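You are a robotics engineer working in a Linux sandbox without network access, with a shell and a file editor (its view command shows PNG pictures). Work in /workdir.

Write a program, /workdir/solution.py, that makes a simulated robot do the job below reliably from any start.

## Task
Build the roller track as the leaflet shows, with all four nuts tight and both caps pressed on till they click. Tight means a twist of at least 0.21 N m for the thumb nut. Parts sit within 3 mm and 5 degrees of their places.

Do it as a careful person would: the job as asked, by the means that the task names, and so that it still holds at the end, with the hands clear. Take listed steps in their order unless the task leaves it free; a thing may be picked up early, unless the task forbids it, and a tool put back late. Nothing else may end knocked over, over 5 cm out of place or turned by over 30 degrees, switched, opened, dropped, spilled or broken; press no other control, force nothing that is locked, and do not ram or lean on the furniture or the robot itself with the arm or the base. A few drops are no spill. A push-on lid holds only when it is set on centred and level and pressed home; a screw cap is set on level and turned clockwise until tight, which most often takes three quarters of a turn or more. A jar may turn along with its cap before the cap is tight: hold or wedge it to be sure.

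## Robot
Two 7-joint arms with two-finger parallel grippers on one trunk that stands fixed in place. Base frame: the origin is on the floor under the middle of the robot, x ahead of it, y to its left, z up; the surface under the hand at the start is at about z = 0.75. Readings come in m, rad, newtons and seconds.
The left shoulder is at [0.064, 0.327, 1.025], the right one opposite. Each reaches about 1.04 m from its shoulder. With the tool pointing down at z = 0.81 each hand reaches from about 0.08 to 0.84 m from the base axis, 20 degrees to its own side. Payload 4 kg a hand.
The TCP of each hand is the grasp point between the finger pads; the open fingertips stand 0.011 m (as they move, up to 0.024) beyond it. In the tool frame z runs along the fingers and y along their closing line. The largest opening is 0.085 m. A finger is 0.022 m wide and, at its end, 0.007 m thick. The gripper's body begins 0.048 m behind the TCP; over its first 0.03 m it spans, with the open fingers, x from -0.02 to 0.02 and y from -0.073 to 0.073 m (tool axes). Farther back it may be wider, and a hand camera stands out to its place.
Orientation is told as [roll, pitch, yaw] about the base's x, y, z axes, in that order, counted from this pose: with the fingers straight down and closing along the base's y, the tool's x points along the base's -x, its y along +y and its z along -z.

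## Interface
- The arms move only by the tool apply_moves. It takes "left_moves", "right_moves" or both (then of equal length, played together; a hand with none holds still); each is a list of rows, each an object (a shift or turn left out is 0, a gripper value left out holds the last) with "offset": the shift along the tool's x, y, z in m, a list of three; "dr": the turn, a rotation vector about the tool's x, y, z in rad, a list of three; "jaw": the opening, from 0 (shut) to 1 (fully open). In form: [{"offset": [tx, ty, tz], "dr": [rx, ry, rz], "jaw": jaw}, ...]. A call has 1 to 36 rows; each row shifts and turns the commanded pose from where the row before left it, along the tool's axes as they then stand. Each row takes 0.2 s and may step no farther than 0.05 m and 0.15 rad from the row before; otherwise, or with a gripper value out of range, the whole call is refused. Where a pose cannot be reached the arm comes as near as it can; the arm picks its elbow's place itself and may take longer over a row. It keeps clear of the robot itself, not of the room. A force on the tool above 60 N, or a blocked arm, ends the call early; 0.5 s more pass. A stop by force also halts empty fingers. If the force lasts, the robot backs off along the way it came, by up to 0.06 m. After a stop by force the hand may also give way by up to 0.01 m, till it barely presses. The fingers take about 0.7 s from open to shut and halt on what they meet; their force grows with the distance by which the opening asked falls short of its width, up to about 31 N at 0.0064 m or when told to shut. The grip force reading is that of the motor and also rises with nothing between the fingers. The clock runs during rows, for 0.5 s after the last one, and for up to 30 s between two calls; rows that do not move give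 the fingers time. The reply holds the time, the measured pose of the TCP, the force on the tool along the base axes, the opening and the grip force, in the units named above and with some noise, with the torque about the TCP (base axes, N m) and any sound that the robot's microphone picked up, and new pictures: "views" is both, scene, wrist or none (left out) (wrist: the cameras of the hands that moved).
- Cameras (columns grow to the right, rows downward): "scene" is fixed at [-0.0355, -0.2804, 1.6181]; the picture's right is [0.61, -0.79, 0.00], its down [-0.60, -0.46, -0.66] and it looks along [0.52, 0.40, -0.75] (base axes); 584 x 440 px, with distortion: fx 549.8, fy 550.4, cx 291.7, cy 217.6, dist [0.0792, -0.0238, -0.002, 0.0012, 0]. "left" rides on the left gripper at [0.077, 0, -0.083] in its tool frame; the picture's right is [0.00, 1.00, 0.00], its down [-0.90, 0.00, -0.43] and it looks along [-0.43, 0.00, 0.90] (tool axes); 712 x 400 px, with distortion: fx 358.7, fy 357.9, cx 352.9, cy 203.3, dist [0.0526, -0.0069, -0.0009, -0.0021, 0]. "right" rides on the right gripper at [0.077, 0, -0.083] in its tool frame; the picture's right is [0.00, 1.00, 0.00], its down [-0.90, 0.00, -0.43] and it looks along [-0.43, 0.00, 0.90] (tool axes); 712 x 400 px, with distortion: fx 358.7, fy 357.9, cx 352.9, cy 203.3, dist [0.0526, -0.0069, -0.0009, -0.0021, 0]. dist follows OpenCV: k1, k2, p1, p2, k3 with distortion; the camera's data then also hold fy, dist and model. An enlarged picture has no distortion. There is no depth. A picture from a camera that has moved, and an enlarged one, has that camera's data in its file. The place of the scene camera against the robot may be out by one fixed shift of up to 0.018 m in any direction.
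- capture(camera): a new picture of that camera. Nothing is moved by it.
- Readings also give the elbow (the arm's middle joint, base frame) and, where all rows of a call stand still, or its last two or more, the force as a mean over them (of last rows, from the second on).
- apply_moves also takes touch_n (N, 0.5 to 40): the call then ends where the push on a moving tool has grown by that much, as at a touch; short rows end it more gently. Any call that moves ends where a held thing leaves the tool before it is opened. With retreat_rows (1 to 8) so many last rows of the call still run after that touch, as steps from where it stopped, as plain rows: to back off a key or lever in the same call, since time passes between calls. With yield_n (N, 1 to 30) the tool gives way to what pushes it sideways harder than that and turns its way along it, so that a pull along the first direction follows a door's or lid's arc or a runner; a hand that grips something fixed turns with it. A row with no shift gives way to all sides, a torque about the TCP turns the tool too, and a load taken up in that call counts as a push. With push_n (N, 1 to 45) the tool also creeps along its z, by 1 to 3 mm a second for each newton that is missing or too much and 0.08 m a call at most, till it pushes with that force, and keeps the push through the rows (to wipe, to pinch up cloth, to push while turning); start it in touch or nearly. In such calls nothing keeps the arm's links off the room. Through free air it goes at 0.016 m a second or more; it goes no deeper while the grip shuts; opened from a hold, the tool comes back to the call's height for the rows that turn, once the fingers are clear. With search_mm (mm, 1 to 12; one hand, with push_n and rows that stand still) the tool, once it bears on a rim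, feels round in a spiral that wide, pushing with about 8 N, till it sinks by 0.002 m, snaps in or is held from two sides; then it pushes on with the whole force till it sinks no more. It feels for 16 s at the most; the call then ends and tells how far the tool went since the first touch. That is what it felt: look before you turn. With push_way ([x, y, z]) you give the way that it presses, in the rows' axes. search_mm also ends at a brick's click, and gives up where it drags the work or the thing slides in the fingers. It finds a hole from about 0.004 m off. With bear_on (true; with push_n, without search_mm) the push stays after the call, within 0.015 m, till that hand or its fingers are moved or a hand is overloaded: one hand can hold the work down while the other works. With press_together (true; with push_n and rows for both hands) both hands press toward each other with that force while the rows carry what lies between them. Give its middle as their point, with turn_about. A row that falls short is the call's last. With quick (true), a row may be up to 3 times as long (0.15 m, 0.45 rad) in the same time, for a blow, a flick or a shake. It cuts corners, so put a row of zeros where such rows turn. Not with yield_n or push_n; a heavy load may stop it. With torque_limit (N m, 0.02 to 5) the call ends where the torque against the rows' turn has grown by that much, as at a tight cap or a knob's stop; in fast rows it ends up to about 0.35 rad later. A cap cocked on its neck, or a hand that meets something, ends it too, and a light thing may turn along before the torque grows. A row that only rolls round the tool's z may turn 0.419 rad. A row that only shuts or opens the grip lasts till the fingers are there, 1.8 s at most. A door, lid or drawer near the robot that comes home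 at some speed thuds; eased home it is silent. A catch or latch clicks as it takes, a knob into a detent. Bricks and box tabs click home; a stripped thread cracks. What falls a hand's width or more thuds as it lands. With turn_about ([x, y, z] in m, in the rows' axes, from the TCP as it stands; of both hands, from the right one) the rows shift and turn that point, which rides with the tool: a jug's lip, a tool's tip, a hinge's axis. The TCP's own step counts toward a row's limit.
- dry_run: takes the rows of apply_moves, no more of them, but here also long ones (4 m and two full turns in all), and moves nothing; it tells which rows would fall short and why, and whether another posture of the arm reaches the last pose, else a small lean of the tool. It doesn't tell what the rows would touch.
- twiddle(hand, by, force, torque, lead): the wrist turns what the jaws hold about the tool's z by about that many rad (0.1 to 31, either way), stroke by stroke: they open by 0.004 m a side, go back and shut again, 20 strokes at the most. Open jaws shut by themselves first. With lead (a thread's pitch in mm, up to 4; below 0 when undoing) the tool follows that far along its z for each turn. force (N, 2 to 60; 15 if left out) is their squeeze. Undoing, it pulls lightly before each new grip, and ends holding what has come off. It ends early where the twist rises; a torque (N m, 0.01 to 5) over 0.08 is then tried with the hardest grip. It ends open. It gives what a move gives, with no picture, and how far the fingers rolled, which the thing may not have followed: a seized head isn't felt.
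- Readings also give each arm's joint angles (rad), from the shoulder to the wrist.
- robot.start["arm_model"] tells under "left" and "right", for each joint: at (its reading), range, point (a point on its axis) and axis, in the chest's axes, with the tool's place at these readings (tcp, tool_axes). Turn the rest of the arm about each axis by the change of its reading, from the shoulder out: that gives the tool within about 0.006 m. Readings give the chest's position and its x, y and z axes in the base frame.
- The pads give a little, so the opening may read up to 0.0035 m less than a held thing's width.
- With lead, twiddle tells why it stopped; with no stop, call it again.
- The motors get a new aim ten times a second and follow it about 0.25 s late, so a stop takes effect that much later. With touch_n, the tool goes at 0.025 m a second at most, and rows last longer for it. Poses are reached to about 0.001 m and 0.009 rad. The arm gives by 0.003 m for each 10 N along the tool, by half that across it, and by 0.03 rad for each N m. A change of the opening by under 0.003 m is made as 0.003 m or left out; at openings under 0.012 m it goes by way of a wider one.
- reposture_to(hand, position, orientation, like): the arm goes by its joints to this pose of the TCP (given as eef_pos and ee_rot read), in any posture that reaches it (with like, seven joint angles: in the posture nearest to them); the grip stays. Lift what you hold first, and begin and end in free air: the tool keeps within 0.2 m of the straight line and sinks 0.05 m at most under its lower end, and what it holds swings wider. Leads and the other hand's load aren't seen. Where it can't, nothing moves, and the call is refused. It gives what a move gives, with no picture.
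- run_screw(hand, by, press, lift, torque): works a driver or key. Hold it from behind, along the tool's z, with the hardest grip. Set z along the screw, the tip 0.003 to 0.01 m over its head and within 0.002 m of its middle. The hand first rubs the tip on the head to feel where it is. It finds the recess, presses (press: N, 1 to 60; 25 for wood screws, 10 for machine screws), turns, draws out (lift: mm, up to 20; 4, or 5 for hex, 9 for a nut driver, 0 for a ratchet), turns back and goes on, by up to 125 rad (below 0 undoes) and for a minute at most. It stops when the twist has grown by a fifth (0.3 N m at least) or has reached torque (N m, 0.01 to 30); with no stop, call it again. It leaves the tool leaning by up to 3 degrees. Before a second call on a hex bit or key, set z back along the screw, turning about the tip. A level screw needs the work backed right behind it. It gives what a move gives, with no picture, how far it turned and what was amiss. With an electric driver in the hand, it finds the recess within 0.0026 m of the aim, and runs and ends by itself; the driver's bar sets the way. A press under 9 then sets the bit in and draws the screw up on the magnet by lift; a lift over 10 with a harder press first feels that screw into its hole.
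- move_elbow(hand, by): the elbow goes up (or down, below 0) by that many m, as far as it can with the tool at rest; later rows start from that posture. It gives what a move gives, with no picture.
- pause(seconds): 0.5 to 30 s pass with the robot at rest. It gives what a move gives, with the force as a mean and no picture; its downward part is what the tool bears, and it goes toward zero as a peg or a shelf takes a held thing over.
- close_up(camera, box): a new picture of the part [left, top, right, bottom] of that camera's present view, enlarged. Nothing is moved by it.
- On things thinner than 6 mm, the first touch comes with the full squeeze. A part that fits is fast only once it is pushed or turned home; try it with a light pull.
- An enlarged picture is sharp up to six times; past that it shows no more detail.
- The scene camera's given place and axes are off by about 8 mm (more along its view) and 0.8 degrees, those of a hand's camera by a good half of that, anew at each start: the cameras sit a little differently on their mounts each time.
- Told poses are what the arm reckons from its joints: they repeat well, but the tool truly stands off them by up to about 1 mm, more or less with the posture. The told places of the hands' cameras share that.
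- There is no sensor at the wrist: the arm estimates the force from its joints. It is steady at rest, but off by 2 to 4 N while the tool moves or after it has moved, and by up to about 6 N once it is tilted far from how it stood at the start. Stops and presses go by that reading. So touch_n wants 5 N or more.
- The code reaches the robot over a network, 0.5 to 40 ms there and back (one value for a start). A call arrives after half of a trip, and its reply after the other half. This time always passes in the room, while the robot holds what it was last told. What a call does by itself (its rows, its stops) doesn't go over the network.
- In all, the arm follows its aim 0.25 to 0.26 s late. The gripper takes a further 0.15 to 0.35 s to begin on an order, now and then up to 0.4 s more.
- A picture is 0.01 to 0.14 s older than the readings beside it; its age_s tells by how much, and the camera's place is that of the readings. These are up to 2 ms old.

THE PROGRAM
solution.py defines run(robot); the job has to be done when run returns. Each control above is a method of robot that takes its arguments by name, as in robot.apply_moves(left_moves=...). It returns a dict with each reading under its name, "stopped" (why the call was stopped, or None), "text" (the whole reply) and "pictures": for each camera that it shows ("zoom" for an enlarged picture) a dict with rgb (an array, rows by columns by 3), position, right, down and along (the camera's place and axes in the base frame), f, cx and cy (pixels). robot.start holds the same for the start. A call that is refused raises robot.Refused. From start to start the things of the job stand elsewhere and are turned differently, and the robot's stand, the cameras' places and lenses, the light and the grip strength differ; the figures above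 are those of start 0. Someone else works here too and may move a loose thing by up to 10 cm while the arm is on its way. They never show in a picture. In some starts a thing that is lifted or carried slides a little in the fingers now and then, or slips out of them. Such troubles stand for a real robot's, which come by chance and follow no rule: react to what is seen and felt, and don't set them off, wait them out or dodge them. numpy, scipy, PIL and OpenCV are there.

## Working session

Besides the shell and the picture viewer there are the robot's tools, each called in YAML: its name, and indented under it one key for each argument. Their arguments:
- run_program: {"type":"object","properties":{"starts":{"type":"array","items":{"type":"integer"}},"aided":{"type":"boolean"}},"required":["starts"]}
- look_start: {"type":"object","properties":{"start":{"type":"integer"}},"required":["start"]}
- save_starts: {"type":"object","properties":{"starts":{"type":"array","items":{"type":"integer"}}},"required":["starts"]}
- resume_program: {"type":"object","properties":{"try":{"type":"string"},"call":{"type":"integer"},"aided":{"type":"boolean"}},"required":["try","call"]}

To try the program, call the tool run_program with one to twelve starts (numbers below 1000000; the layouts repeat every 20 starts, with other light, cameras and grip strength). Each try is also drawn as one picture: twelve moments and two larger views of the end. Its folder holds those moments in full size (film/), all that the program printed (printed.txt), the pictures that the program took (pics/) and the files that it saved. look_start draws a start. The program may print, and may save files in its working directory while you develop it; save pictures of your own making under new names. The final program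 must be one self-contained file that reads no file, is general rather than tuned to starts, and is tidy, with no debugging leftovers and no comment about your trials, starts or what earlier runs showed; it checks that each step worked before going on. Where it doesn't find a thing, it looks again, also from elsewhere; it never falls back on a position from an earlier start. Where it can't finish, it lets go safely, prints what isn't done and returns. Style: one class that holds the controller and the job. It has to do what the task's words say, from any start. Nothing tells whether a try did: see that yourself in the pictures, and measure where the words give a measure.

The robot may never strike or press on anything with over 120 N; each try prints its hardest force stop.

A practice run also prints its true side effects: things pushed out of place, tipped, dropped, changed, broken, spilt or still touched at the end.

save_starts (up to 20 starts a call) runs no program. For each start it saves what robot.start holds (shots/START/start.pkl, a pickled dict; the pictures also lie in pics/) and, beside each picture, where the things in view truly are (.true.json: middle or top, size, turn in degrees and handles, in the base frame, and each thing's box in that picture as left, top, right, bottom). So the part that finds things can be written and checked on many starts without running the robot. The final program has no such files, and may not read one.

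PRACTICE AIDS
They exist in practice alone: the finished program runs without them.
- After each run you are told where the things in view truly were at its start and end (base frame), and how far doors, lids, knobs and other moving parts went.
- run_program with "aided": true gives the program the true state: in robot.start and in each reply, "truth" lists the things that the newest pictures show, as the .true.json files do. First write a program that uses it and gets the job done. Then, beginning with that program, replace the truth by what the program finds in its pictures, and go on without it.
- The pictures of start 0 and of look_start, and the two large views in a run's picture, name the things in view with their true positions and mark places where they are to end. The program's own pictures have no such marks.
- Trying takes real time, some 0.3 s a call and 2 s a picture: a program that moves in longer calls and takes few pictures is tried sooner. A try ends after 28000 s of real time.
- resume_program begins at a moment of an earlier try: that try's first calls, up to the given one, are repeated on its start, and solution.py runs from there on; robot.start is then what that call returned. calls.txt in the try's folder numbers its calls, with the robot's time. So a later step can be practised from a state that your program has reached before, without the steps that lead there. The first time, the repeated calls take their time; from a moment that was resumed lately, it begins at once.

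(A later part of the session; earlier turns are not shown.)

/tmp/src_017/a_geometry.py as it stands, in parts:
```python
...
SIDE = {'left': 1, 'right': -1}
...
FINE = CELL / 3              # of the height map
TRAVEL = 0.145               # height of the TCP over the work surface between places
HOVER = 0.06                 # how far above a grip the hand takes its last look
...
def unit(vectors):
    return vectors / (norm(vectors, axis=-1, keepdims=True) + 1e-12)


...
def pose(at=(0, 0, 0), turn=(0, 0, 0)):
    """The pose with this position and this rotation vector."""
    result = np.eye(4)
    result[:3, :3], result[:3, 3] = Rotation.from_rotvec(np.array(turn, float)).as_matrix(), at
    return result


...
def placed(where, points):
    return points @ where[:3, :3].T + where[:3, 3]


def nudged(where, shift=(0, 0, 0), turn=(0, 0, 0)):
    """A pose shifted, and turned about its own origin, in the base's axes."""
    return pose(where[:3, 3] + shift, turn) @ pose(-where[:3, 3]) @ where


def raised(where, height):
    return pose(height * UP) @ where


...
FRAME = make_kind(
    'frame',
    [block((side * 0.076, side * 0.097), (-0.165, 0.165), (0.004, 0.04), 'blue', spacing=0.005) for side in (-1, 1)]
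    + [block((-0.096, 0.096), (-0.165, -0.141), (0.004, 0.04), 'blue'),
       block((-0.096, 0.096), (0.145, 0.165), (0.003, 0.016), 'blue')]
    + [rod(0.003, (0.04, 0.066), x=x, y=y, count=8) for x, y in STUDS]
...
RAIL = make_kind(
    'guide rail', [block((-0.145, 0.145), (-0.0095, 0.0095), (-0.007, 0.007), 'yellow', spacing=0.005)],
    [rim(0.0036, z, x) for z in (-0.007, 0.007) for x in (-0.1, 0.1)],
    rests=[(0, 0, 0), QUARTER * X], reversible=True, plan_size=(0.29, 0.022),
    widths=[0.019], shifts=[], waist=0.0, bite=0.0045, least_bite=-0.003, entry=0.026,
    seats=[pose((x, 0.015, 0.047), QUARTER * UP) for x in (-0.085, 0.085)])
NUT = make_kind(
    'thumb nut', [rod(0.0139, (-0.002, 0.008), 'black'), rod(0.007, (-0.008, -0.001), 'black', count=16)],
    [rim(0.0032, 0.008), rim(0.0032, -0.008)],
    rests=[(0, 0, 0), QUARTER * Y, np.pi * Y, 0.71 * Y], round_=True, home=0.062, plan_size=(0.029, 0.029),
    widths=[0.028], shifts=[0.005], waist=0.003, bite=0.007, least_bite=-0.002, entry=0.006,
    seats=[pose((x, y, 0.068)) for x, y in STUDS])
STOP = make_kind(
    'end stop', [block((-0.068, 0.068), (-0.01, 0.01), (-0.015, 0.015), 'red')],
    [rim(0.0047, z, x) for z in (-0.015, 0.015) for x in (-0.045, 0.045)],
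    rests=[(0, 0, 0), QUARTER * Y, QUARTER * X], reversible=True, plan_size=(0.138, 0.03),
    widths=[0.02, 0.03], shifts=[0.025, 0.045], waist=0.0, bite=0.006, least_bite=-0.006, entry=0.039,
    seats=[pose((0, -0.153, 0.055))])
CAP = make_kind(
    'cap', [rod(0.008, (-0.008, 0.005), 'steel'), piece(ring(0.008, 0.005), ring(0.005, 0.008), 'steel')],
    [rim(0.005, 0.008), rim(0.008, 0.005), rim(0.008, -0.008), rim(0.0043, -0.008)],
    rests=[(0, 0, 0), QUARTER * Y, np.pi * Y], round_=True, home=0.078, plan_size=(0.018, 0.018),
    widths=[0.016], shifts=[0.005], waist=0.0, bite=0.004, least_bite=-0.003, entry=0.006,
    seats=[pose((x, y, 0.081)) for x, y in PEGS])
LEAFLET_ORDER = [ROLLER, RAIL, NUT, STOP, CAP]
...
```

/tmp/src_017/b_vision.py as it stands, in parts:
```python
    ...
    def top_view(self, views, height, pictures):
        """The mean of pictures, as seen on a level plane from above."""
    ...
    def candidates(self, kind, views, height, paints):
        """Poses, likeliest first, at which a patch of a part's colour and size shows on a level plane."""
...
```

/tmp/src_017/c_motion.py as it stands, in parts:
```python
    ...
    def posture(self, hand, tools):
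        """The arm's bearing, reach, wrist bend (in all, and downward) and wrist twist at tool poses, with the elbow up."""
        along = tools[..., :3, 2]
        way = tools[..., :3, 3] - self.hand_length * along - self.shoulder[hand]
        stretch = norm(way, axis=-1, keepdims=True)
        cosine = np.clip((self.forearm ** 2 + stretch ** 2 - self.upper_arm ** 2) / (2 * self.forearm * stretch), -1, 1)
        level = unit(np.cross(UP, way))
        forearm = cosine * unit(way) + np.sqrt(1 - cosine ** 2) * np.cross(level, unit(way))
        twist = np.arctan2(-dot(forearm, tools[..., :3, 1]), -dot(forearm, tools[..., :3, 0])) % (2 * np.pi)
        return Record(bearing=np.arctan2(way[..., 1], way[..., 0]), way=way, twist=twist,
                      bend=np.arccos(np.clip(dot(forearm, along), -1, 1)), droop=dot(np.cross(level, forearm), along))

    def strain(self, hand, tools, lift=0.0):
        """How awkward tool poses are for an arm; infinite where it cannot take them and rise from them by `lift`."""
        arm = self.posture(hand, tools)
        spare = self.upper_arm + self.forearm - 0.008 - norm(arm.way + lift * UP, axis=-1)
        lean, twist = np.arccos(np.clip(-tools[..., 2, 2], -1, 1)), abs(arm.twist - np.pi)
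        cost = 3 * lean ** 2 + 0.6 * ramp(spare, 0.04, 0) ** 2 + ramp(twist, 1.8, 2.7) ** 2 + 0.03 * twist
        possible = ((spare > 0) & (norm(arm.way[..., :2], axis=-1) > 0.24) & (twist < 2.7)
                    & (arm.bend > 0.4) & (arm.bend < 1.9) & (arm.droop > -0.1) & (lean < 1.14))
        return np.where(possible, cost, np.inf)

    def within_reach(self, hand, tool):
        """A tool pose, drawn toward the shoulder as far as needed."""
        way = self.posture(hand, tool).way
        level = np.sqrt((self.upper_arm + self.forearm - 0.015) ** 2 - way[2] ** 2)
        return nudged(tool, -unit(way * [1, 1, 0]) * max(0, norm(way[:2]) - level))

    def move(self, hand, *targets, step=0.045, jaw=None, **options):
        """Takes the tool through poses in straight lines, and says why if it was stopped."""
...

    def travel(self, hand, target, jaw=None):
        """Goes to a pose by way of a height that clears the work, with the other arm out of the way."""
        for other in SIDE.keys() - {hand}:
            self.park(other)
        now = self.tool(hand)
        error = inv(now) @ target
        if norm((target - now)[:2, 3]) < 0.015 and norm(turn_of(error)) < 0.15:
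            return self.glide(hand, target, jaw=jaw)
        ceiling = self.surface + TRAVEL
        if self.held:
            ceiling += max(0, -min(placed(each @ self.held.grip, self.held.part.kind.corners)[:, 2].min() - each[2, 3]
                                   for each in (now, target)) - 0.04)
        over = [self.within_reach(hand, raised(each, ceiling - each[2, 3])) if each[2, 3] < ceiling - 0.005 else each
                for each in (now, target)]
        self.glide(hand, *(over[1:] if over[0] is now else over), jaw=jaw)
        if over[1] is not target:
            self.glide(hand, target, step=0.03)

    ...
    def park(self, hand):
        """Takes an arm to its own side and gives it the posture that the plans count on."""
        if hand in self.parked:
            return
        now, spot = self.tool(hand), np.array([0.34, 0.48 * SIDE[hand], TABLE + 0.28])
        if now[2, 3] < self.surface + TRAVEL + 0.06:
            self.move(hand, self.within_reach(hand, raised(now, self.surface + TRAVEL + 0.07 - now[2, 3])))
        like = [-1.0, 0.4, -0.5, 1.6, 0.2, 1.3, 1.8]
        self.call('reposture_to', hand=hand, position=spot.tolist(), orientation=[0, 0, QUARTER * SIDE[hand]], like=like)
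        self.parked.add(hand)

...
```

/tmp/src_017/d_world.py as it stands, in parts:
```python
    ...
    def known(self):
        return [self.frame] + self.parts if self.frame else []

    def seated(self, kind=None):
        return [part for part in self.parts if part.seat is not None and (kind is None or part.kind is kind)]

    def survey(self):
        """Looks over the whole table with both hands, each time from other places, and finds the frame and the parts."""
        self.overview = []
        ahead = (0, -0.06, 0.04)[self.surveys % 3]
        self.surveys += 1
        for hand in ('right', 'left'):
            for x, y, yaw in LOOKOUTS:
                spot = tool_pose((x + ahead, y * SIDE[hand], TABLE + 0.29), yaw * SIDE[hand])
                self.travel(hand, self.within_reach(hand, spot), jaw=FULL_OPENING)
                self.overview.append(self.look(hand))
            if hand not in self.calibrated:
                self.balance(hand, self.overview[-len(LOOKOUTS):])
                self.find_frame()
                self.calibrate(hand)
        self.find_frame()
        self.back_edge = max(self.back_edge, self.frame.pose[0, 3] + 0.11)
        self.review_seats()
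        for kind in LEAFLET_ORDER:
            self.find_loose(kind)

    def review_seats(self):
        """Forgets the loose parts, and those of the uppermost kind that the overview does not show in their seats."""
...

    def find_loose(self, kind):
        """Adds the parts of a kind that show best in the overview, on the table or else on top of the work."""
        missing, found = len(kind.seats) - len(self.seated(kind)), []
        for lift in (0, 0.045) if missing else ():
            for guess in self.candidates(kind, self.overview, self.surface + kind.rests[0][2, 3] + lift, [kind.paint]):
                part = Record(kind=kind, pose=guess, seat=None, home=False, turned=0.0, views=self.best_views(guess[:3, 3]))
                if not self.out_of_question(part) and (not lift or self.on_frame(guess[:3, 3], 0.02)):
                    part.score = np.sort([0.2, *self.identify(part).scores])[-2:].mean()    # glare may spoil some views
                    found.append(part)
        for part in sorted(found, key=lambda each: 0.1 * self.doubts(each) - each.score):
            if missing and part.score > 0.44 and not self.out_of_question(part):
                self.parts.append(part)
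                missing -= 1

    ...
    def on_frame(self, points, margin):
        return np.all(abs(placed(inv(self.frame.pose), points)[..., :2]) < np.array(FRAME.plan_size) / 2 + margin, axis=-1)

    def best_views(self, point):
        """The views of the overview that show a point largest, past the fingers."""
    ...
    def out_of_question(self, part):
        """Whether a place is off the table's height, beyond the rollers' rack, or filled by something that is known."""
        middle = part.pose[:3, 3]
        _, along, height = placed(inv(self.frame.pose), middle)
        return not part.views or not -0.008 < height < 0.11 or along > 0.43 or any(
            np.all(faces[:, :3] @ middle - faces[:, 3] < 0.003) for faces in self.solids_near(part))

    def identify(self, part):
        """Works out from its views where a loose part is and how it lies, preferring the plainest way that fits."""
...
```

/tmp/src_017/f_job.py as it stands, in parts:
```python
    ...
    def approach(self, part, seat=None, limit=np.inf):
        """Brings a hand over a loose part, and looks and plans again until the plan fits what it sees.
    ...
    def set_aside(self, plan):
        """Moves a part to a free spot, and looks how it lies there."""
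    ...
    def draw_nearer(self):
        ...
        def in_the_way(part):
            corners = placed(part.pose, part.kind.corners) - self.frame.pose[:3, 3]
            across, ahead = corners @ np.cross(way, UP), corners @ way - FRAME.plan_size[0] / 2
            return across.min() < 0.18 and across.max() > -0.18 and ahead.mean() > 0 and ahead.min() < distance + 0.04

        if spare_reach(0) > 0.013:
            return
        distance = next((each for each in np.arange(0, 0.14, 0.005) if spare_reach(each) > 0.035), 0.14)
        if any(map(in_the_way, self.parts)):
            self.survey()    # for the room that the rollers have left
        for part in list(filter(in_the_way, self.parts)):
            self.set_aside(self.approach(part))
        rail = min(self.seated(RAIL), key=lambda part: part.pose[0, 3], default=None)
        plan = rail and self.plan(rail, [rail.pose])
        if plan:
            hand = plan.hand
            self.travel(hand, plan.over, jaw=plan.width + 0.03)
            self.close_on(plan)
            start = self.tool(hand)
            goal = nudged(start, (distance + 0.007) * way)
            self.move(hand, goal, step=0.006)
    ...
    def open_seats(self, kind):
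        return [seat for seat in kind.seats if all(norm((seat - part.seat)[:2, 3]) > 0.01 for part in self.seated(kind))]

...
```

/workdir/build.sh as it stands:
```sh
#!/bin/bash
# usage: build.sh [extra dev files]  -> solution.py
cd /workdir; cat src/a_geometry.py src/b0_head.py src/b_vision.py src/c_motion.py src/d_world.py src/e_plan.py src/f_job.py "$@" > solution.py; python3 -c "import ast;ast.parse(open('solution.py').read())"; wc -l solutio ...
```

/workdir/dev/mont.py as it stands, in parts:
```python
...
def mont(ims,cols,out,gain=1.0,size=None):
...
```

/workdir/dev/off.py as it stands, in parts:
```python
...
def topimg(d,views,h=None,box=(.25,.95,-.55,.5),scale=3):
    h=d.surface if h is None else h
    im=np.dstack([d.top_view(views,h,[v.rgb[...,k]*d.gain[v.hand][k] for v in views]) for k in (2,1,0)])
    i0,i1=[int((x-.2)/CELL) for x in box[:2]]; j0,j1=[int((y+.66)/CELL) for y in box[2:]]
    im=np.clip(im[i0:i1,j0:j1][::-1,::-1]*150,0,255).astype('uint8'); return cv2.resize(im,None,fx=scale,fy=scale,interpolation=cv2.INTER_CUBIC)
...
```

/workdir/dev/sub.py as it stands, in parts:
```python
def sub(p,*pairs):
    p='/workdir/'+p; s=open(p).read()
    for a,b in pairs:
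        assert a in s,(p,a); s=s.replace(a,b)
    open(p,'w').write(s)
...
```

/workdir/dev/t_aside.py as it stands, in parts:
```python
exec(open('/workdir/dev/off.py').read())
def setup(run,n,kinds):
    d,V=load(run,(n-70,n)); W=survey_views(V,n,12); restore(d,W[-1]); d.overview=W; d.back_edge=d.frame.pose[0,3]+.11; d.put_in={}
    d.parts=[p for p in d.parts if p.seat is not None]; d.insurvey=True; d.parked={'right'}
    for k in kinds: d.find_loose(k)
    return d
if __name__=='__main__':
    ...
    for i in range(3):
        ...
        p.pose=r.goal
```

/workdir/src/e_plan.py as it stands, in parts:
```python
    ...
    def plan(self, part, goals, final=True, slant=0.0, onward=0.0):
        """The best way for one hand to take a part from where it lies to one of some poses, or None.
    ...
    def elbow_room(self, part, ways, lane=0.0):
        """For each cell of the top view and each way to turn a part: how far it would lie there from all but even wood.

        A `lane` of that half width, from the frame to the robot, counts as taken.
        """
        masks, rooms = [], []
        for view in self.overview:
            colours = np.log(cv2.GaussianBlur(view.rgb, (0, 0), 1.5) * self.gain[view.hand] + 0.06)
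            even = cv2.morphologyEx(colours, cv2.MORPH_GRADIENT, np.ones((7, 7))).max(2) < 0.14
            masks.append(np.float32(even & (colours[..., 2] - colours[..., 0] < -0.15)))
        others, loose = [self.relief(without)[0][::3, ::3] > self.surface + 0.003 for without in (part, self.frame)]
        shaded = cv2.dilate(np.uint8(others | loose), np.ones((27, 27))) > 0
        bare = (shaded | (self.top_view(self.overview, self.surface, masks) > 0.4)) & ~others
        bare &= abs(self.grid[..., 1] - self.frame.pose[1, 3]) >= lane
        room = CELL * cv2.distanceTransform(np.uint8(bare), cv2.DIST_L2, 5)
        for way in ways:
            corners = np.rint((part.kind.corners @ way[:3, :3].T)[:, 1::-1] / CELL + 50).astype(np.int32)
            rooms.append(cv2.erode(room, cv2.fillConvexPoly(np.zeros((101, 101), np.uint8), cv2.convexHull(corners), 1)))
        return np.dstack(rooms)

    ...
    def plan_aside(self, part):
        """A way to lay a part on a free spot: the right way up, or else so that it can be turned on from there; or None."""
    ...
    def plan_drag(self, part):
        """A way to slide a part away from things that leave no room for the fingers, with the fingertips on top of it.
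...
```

```bash
cd /workdir; python3 - <<'E'
exec(open('/workdir/dev/sub.py').read())
sub('src/c_motion.py',
("way=way, twist=twist,\n","way=way, forearm=forearm, twist=twist,\n"),
("""        possible = ((spare > 0) & (norm(arm.way[..., :2], axis=-1) > 0.24) & (twist < 2.7)
""","""        across = -SIDE[hand] * (self.shoulder[hand][1] + arm.way[..., 1])    # how far the wrist is on the other arm's side
        possible = ((spare > 0) & (norm(arm.way[..., :2], axis=-1) > 0.24) & (across < 0.28) & (twist < 2.7)
"""),
('''        """A tool pose, drawn toward the shoulder as far as needed."""
''','''        """A tool pose, turned toward the line of the forearm and drawn toward the shoulder as far as needed."""
        arm = self.posture(hand, tool)
        tool = nudged(tool, turn=max(0, arm.bend - 1.92) * unit(np.cross(tool[:3, 2], arm.forearm)))
'''),
("""        ceiling = self.surface + TRAVEL
""","""        ceiling = HEADROOM + max([self.surface + FRAME.corners[:, 2].max()]
                                 + [placed(part.pose, part.kind.corners)[:, 2].max() for part in self.parts])
"""),
("""        if now[2, 3] < self.surface + TRAVEL + 0.06:
            self.move(hand, self.within_reach(hand, raised(now, self.surface + TRAVEL + 0.07 - now[2, 3])))
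""","""        if now[2, 3] < self.ceiling() + 0.06:
            self.move(hand, self.within_reach(hand, raised(now, self.ceiling() + 0.07 - now[2, 3])))
"""),
("""        ceiling = HEADROOM + max([self.surface + FRAME.corners[:, 2].max()]
                                 + [placed(part.pose, part.kind.corners)[:, 2].max() for part in self.parts])
""","""        ceiling = self.ceiling()
"""),
("""    def travel(self""",'''    def ceiling(self):
        """The height at which the empty hand passes over all that is known."""
        tops = [placed(part.pose, part.kind.corners)[:, 2].max() for part in self.parts]
        return HEADROOM + max([self.surface + FRAME.corners[:, 2].max(), *tops])

    def travel(self'''),
)
sub('src/a_geometry.py',("TRAVEL = 0.145               # height of the TCP over the work surface between places","HEADROOM = 0.066             # between the TCP and the highest thing, on the way from place to place"))
sub('src/d_world.py',
("""        self.review_seats()
        for kind in LEAFLET_ORDER:
            self.find_loose(kind)
""","""        last_seen = [part for part in self.parts if part.seat is None]
        self.review_seats()
        for kind in LEAFLET_ORDER:
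            self.find_loose(kind, [part.pose for part in last_seen if part.kind is kind])
"""),
('''    def find_loose(self, kind):
        """Adds the parts of a kind that show best in the overview, on the table or else on top of the work."""
        missing, found = len(kind.seats) - len(self.seated(kind)), []
        for lift in (0, 0.045) if missing else ():
            for guess in self.candidates(kind, self.overview, self.surface + kind.rests[0][2, 3] + lift, [kind.paint]):
                part = Record(kind=kind, pose=guess, seat=None, home=False, turned=0.0, views=self.best_views(guess[:3, 3]))
                if not self.out_of_question(part) and (not lift or self.on_frame(guess[:3, 3], 0.02)):
                    part.score = np.sort([0.2, *self.identify(part).scores])[-2:].mean()    # glare may spoil some views
                    found.append(part)
''','''    def find_loose(self, kind, last_seen):
        """Adds the parts of a kind that show best in the overview: on the table, on top of the work or where last seen."""
        missing, found = len(kind.seats) - len(self.seated(kind)), []
        if not missing:
            return
        low, high = [self.candidates(kind, self.overview, self.surface + kind.rests[0][2, 3] + lift, [kind.paint])
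                     for lift in (0, 0.045)]
        for guess in low + [each for each in high if self.on_frame(each[:3, 3], 0.02)] + last_seen:
            part = Record(kind=kind, pose=guess, seat=None, home=False, turned=0.0, views=self.best_views(guess[:3, 3]))
            if not self.out_of_question(part):
                part.score = np.sort([0.2, *self.identify(part).scores])[-2:].mean()    # glare may spoil some views
                found.append(part)
'''))
sub('src/f_job.py',
("""        for part in list(filter(in_the_way, self.parts)):
            self.set_aside(self.approach(part))
""","""        for part in list(self.parts) * 3:
            if in_the_way(part):
                self.set_aside(self.approach(part))
"""))
E
grep -n TRAVEL src/*.py dev/*.py | head; sed -i 's/d.find_loose(k)/d.find_loose(k,[])/' dev/t_aside.py
dev/ev.sh 017_start82 'plandrag|TROUBLE|loose|survey' 200 | head -40
```

```text
dev/inject.py:15:                c = a + f * (b - a); c[2] = s.surface + (TRAVEL if f > .1 else .09)
#55 t85 survey frame [ 0.7101 -0.0248 0.7561] z[0. 0. 1.] x[1. 0.001] err [ 0.1 0.2 -1.4] ty -90.0 tilt 0 [('rolle', [0.69, 0.68, 0.68, 0.67, 0.66, 0.64]), ('guide', [0.92, 0.91]), ('thumb', [0.83, 0.
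#55 t85 loose []
#83 t138 TROUBLE INJECTED drop of roller row 1
#113 t182 survey frame [ 0.7102 -0.0246 0.7561] z[0. 0. 1.] x[ 1. -0.001] err [ 0.2 0.4 -1.4] ty -90.0 tilt 0 [('rolle', [0.69, 0.67, 0.67, 0.65, 0.64]), ('guide', [0.91, 0.9]), ('thumb', [0.83, 0.81,
#113 t182 loose []
#213 t345 TROUBLE INJECTED drop of guide rail row 3
#243 t383 survey frame [ 0.7105 -0.023 0.7561] z[0. 0. 1.] x[1. 0.001] err [ 0.5 2. -1.4] ty -90.0 tilt 0 [('rolle', []), ('guide', [0.9, 0.87]), ('thumb', [0.83, 0.81, 0.74, 0.68]), ('end s', [0.91])
#243 t383 loose [('rail', [0.595, -0.011, 0.767], [-0.0, 1.0, -0.0])]
#253 t429 TROUBLE INJECTED drop of guide rail row 0
#283 t468 survey frame [ 0.711 -0.0231 0.7561] z[0. 0. 1.] x[1. 0.001] err [ 1. 1.9 -1.4] ty -90.0 tilt 0 [('rolle', []), ('guide', [0.9, 0.89]), ('thumb', [0.83, 0.82, 0.74, 0.69]), ('end s', [0.91])
#283 t468 loose [('rail', [0.596, -0.011, 0.767], [-0.0, 1.0, -0.0])]
#293 t513 TROUBLE INJECTED drop of guide rail row 2
#323 t552 survey frame [ 0.7109 -0.0226 0.7561] z[0. 0. 1.] x[ 1. -0.] err [ 0.9 2.4 -1.4] ty -90.0 tilt 0 [('rolle', []), ('guide', [0.91, 0.85]), ('thumb', [0.82, 0.81, 0.73]), ('end s', [0.91]), ('
#323 t552 loose [('rail', [0.595, -0.011, 0.767], [0.0, 1.0, -0.0])]
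#333 t598 TROUBLE INJECTED drop of guide rail row 1
#363 t636 survey frame [ 0.7105 -0.0231 0.7561] z[0. 0. 1.] x[1. 0.] err [ 0.5 1.9 -1.4] ty -90.0 tilt 0 [('rolle', []), ('guide', [0.92, 0.87]), ('thumb', [0.83, 0.81, 0.74, 0.68]), ('end s', [0.91])
#363 t636 loose [('rail', [0.596, -0.011, 0.766], [-0.0, 1.0, -0.0])]
#409 t731 survey frame [ 0.7112 -0.0233 0.7561] z[0. 0. 1.] x[1. 0.002] err [ 1.2 1.7 -1.4] ty -90.0 tilt 0 [('rolle', []), ('guide', [0.89]), ('thumb', [0.83, 0.82, 0.74, 0.67]), ('end s', [0.91]), (
#409 t731 loose [('rail', [0.595, -0.011, 0.768], [0.0, 1.0, -0.0])]
#409 t731 plandrag guide rail right [-0.02 -0.0001 0. ] yaw -180 [-0.014 -0.0001 0.0332]
#413 t770 plandrag guide rail right [-0.02 -0.0002 0. ] yaw -179 [-0.014 -0.0001 0.0332]
#457 t832 survey frame [ 0.6173 -0.02 0.7561] z[0. 0. 1.] x[0.998 0.063] err [ 0.3 2. -1.4] ty -86.0 tilt 0 [('rolle', []), ('guide', [0.88]), ('thumb', [0.82, 0.81, 0.74]), ('end s', [0.9]), ('cap', 
#457 t832 loose []
#457 t832 plandrag guide rail right [-0.0231 0.0096 0. ] yaw -158 [-0.0074 -0.0031 0.0307]
#461 t869 plandrag guide rail right [-0.025 0. 0. ] yaw -150 [-0.0069 -0.004 0.0307]
#475 t893 TROUBLE the fingers met something above the guide rail
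#504 t928 survey frame [ 0.6169 -0.0202 0.7561] z[0. 0. 1.] x[0.998 0.063] err [-0.1 1.8 -1.4] ty -86.0 tilt 0 [('rolle', []), ('guide', [0.84]), ('thumb', [0.83, 0.82, 0.75, 0.69]), ('end s', [0.92])
#504 t928 loose []
#504 t928 plandrag guide rail left [-0.0106 -0.0106 0. ] yaw 135 [0. 0. 0.0315]
#507 t959 plandrag guide rail left [-0.0106 -0.0106 0. ] yaw 135 [0. 0. 0.0319]
#515 t974 plandrag guide rail right [0.02 0.0006 0. ] yaw -178 [0.014 0.0004 0.0332]
#520 t990 TROUBLE the guide rail is not where it was
#549 t1025 survey frame [ 0.617 -0.0202 0.7561] z[0. 0. 1.] x[0.998 0.062] err [-0. 1.8 -1.4] ty -86.0 tilt 0 [('rolle', []), ('guide', []), ('thumb', [0.82, 0.81, 0.74, 0.73]), ('end s', [0.89]), ('c
#549 t1025 loose []
#549 t1025 TROUBLE no loose guide rail is in sight
#579 t1087 survey frame [ 0.617 -0.02 0.7561] z[0. 0. 1.] x[0.998 0.062] err [ 0. 2. -1.4] ty -86.0 tilt 0 [('rolle', []), ('guide', []), ('thumb', [0.82, 0.82, 0.74, 0.48]), ('end s', [0.91]), ('cap'
#579 t1087 loose []
#579 t1087 TROUBLE no loose guide rail is in sight
#609 t1154 survey frame [ 0.6169 -0.02 0.7561] z[0. 0. 1.] x[0.998 0.064] err [-0.1 2. -1.4] ty -86.0 tilt 0 [('rolle', []), ('guide', []), ('thumb', [0.83, 0.81, 0.73, 0.7]), ('end s', [0.9]), ('cap'
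#609 t1154 loose []
```

```bash
cd /workdir; python3 - <<'E'
import sys; sys.argv=['x']; __name__='x'
exec(open('/workdir/dev/t_aside.py').read())
ims=[]
for run,n in (('017_start82',457),('017_start80',1591)):
    d=setup(run,n,[RAIL,NUT,STOP,CAP]); 
    ims.append(topimg(d,d.overview,box=(.2,.95,-.6,.6),scale=2))
    masks=[]
    for view in d.overview:
            colours = np.log(cv2.GaussianBlur(view.rgb, (0, 0), 1.5) * d.gain[view.hand] + 0.06)
            even = cv2.morphologyEx(colours, cv2.MORPH_GRADIENT, np.ones((7, 7))).max(2) < 0.14
            masks.append(np.float32(even & (colours[..., 2] - colours[..., 0] < -0.15)))
    t=d.top_view(d.overview,d.surface,masks)[:250,20:420][::-1,::-1]
    ims.append(cv2.resize(np.dstack([np.uint8(t*255)]*3),ims[-1].shape[1::-1]))
mont(ims,2,'/tmp/a.png')
E
```

```text
(no output)
```

View /tmp/a.png

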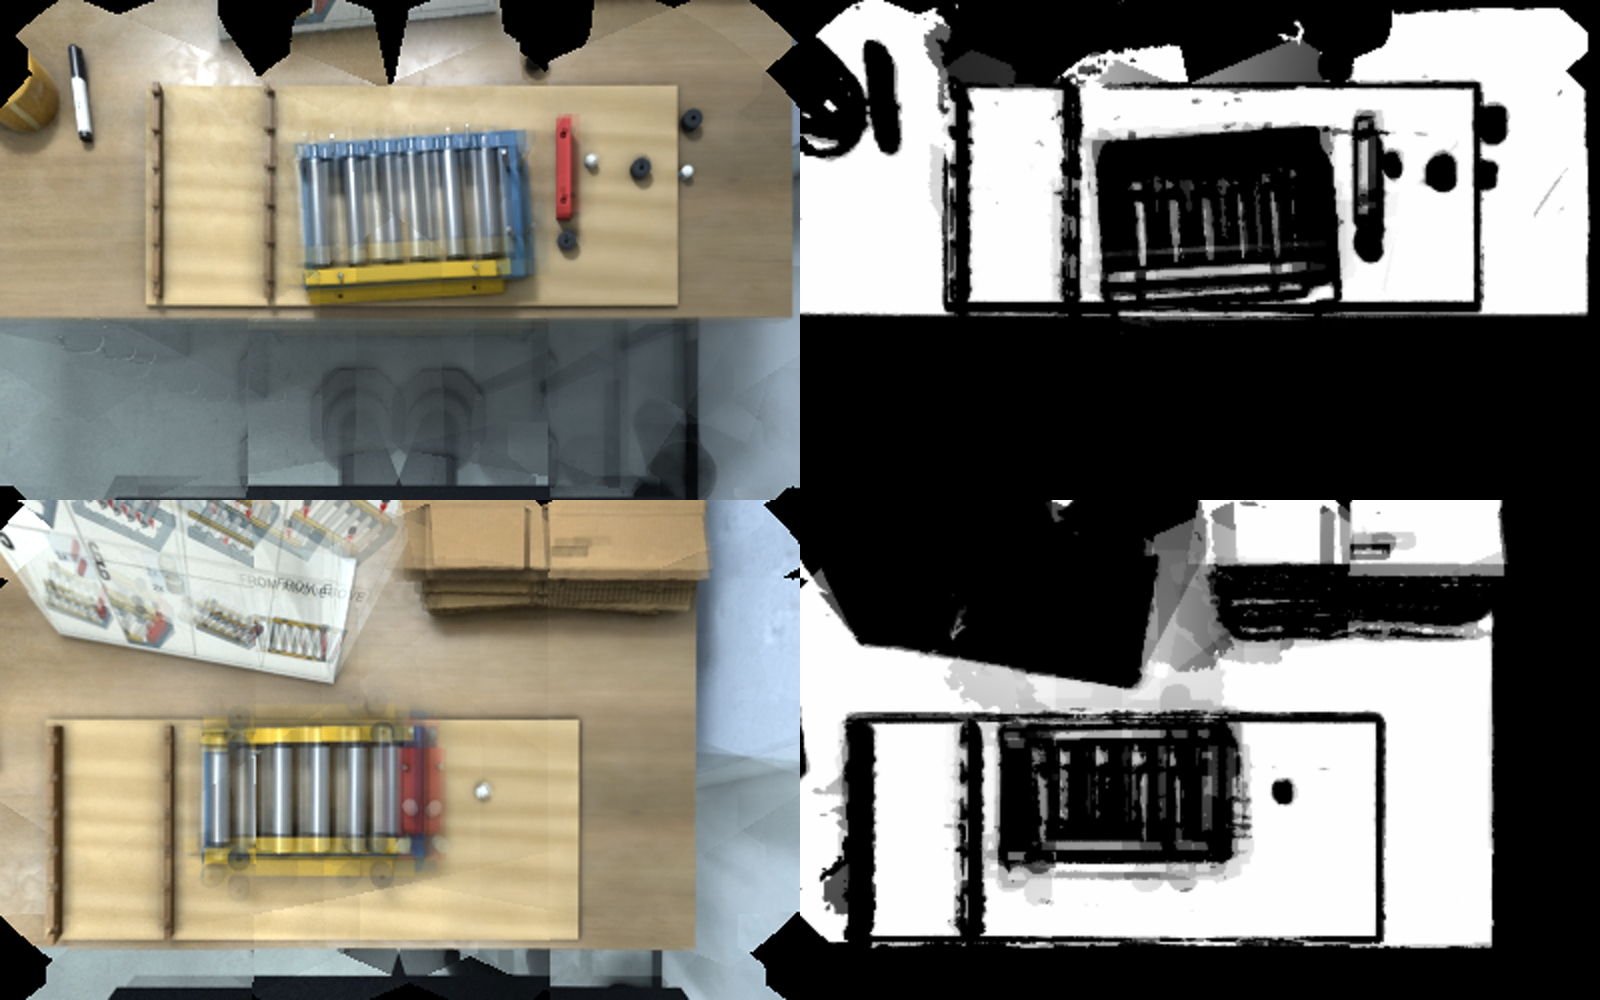

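```bash
cd /workdir; python3 - <<'E'
exec(open('/workdir/dev/sub.py').read())
sub('src/e_plan.py',
("""        bare = (shaded | (self.top_view(self.overview, self.surface, masks) > 0.4)) & ~others
        bare &= abs(self.grid[..., 1] - self.frame.pose[1, 3]) >= lane
""","""        wood = self.top_view(self.overview, self.surface, masks) > 0.4
        bare = (wood | shaded) & ~others & (abs(self.grid[..., 1] - self.frame.pose[1, 3]) >= lane)
        bare[:np.argmax(wood.mean(1) > 0.15) + 4] = False    # before the table's edge
"""))
E
sed -i 's/(TRAVEL if/(.145 if/' dev/inject.py
python3 - <<'E'
import sys; sys.argv=['x']; __name__='x'
exec(open('/workdir/dev/t_aside.py').read())
for run,n in (('017_start82',409),('017_start82',457),('017_start82',504)):
    d=setup(run,n,[RAIL,NUT,STOP,CAP]); d.p=lambda *a:None
    p=[p for p in d.parts if p.kind is RAIL and p.seat is None][0]
    print(p.pose[:3,3],p.pose[2,:3].round(2),d.frame.pose[:3,3])
    print(' plan',d.plan(p,[d.frame.pose@s for s in d.open_seats(RAIL)]) is not None, d.plan_aside(p) is not None)
    try: r=d.plan_drag(p); print(' drag',(r.goal-p.pose)[:3,3])
    except RuntimeError as e: print(e)
E
```

```text
[ 0.5954 -0.0106  0.7676] [ 0.  1. -0.] [ 0.7109 -0.0231  0.7561]
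 plan False False
 drag [-0.02   -0.0001  0.    ]
[ 0.5098 -0.0121  0.763 ] [0. 0. 1.] [ 0.6147 -0.0249  0.7561]
 plan False False
there is no way to grip the guide rail as it lies
[ 0.4786 -0.0112  0.757 ] [-0.   -0.06  1.  ] [ 0.6173 -0.02    0.7561]
 plan True True
there is no way to grip the guide rail as it lies
```

```bash
cd /workdir; ./build.sh; python3 -m pyflakes solution.py 2>&1 | head; awk 'length>120' solution.py | wc -l; awk 'length>125' solution.py | wc -l;  awk 'length>130' solution.py | wc -l; python3 - <<'E'
import ast,re
s=open('/workdir/solution.py').read(); t=ast.parse(s)
names=set()
for n in ast.walk(t):
    if isinstance(n,ast.FunctionDef): names.add(n.name); [names.add(a.arg) for a in n.args.args]
    if isinstance(n,ast.Name) and isinstance(n.ctx,ast.Store): names.add(n.id)
    if isinstance(n,ast.Attribute) and isinstance(n.ctx,ast.Store): names.add(n.attr)
    if isinstance(n,ast.keyword) and n.arg: names.add(n.arg)
print([n for n in names if len(re.findall(r'\b'+n+r'\b',s))<2])
for f in ast.walk(t):
    if isinstance(f,ast.FunctionDef):
        st={n.id for n in ast.walk(f) if isinstance(n,ast.Name) and isinstance(n.ctx,ast.Store)}|{a.arg for a in f.args.args}
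        ld={n.id for n in ast.walk(f) if isinstance(n,ast.Name) and isinstance(n.ctx,ast.Load)}
        if st-ld-{'_'}: print(f.name,st-ld-{'_'})
E
awk 'length>120 {print FILENAME": "FNR": "length": "$0}' src/*.py
```

```text
1296 solution.py
python3.13: No module named pyflakes
36
11
1
['lead', 'search_mm', 'seconds', '__init__', 'orientation', 'push_way', 'borderMode', 'indexing']
src/b0_head.py: 15: 126:         self.on_tool = {hand: inv(self.tool(hand)) @ self.make_view(hand, self.state['pictures'][hand]).told for hand in SIDE}
src/b_vision.py: 6: 122:         told[:3, :3] = Rotation.from_matrix(np.column_stack([picture[k] for k in ('right', 'down', 'along')])).as_matrix()
src/b_vision.py: 44: 124:             keep = np.flatnonzero((side != 0) & inside(view, pixels, 5) & (norm(np.cross(unit(sight), ways), axis=1) > 0.2))
src/b_vision.py: 90: 121:         away. With `tune`, the camera's place on the hand is fitted too. The outline may show a little swollen or shrunk.
src/b_vision.py: 118: 122:         found = np.array([np.exp(-0.5 * (np.nan_to_num(t[:, 7], nan=1) / (0.0004 + t[:, 6])) ** 2).sum() for t in traces])
src/b_vision.py: 135: 124:             weight = sample(cv2.erode(clear, np.ones((15, 15))), pixels) * inside(view, pixels) * steep ** 6 * (steep > 0.6)
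src/b_vision.py: 141: 122:         masks = [np.max([likeness(view.rgb * self.gain[view.hand], paint) for paint in paints], 0) ** 2 for view in views]
src/b_vision.py: 150: 129:             out = np.hypot(along, across) - length / 2 if length == width else np.maximum(along - length / 2, across - width / 2)
src/c_motion.py: 18: 123:         """The arm's bearing, reach, wrist bend (in all, and downward) and wrist twist at tool poses, with the elbow up."""
src/c_motion.py: 35: 123:         across = -SIDE[hand] * (self.shoulder[hand][1] + arm.way[..., 1])    # how far the wrist is on the other arm's side
src/c_motion.py: 118: 121:         self.call('reposture_to', hand=hand, position=spot.tolist(), orientation=[0, 0, QUARTER * SIDE[hand]], like=like)
src/d_world.py: 11: 121:         """Looks over the whole table with both hands, each time from other places, and finds the frame and the parts."""
src/d_world.py: 50: 123:         """The frame's shape, with what is seated on it and the shade under its rollers as things that hide its outline."""
src/d_world.py: 107: 122:         """Follows shifts of the frame, which stands loose; the larger a shift, the more of a view has to speak for it."""
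src/d_world.py: 120: 123:         """Adds the parts of a kind that show best in the overview: on the table, on top of the work or where last seen."""
src/d_world.py: 141: 123:         return np.all(abs(placed(inv(self.frame.pose), points)[..., :2]) < np.array(FRAME.plan_size) / 2 + margin, axis=-1)
src/e_plan.py: 12: 127:             cv2.circle(heights, np.ravel(self.cells(without.pose[None, :3, 3]))[::-1].tolist(), round(0.06 / FINE), bottom, -1)
src/e_plan.py: 16: 126:                 patch = tuple(slice(*ends) for ends in self.cells(np.array([corners.min(0) - 0.002, corners.max(0) + 0.003])))
src/e_plan.py: 24: 130:         return tuple(np.rint((np.clip(points[:, :2], self.grid[0, 0], self.grid[-1, -1]) - self.grid[0, 0]) / FINE).astype(int).T)
src/e_plan.py: 33: 127:         """The ways to hold a part at both ends of a carry, easiest for the arm first, as yet without regard to things near."""
src/e_plan.py: 36: 122:         for hand, (roll, width), pitch, shift in product(SIDE, zip((0, QUARTER), kind.widths), range(0, 360, 10), shifts):
src/e_plan.py: 40: 122:             strains = [self.end_costs(hand, kind, end @ grip, lift) for end, lift in zip(ends, (0.04, kind.entry + 0.01))]
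src/e_plan.py: 41: 121:             strains[0] += 0.1 * abs(self.posture(hand, ends[0] @ grip).twist - self.posture(hand, self.tool(hand)).twist)
src/e_plan.py: 92: 126:         beside = np.maximum(abs(wrist[:, 1] - self.frame.pose[1, 3]), abs(camera[:, 1] - self.frame.pose[1, 3]) - 0.05) - 0.46
src/e_plan.py: 94: 127:         return np.where(level, self.strain(hand, tools, lift) + 8 * np.maximum(behind, 0) + 20 * np.maximum(beside, 0), np.inf)
src/e_plan.py: 120: 121:             rooms.append(cv2.erode(room, cv2.fillConvexPoly(np.zeros((101, 101), np.uint8), cv2.convexHull(corners), 1)))
src/e_plan.py: 124: 127:         """For each of the three best spots beside the frame's path, the poses in which a part can lie there in a given way."""
src/e_plan.py: 128: 133:         score = np.minimum(room, 0.065) - 0.2 * norm(offset + (0.06, 0), axis=-1) - 0.1 * norm(self.grid - part.pose[:2, 3], axis=-1)
src/e_plan.py: 137: 124:         """A way to lay a part on a free spot: the right way up, or else so that it can be turned on from there; or None."""
src/e_plan.py: 178: 124:                                 zip(self.end_costs(hand, part.kind, tools, 0.04) + extra, tools)), key=lambda each: each[0])
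src/f_job.py: 40: 121:                 self.snags.append(Record(kind=tips, pose=self.tool(hand) @ pose(0.038 * UP), spot=plan.part.pose[:3, 3]))
src/f_job.py: 160: 124:         part = next((each for each in loose if self.plan(each, [self.frame.pose @ seat])), loose[self.surveys % len(loose)])
src/f_job.py: 175: 130:         costs = {hand: self.strain(hand, tools, 0.02) + 0.3 * (1 + tools[:, 0, 0]) + 0.1 * (hand in self.parked) for hand in SIDE}
src/f_job.py: 216: 121:         """Turns a nut with the fingers, by so much at the most, and tells whether it stopped at the torque asked for."""
src/f_job.py: 255: 121:         return [seat for seat in kind.seats if all(norm((seat - part.seat)[:2, 3]) > 0.01 for part in self.seated(kind))]
src/f_job.py: 263: 122:                 self.fit_part(kind, min(self.open_seats(kind), key=lambda seat: round((self.frame.pose @ seat)[0, 3], 1)))
```

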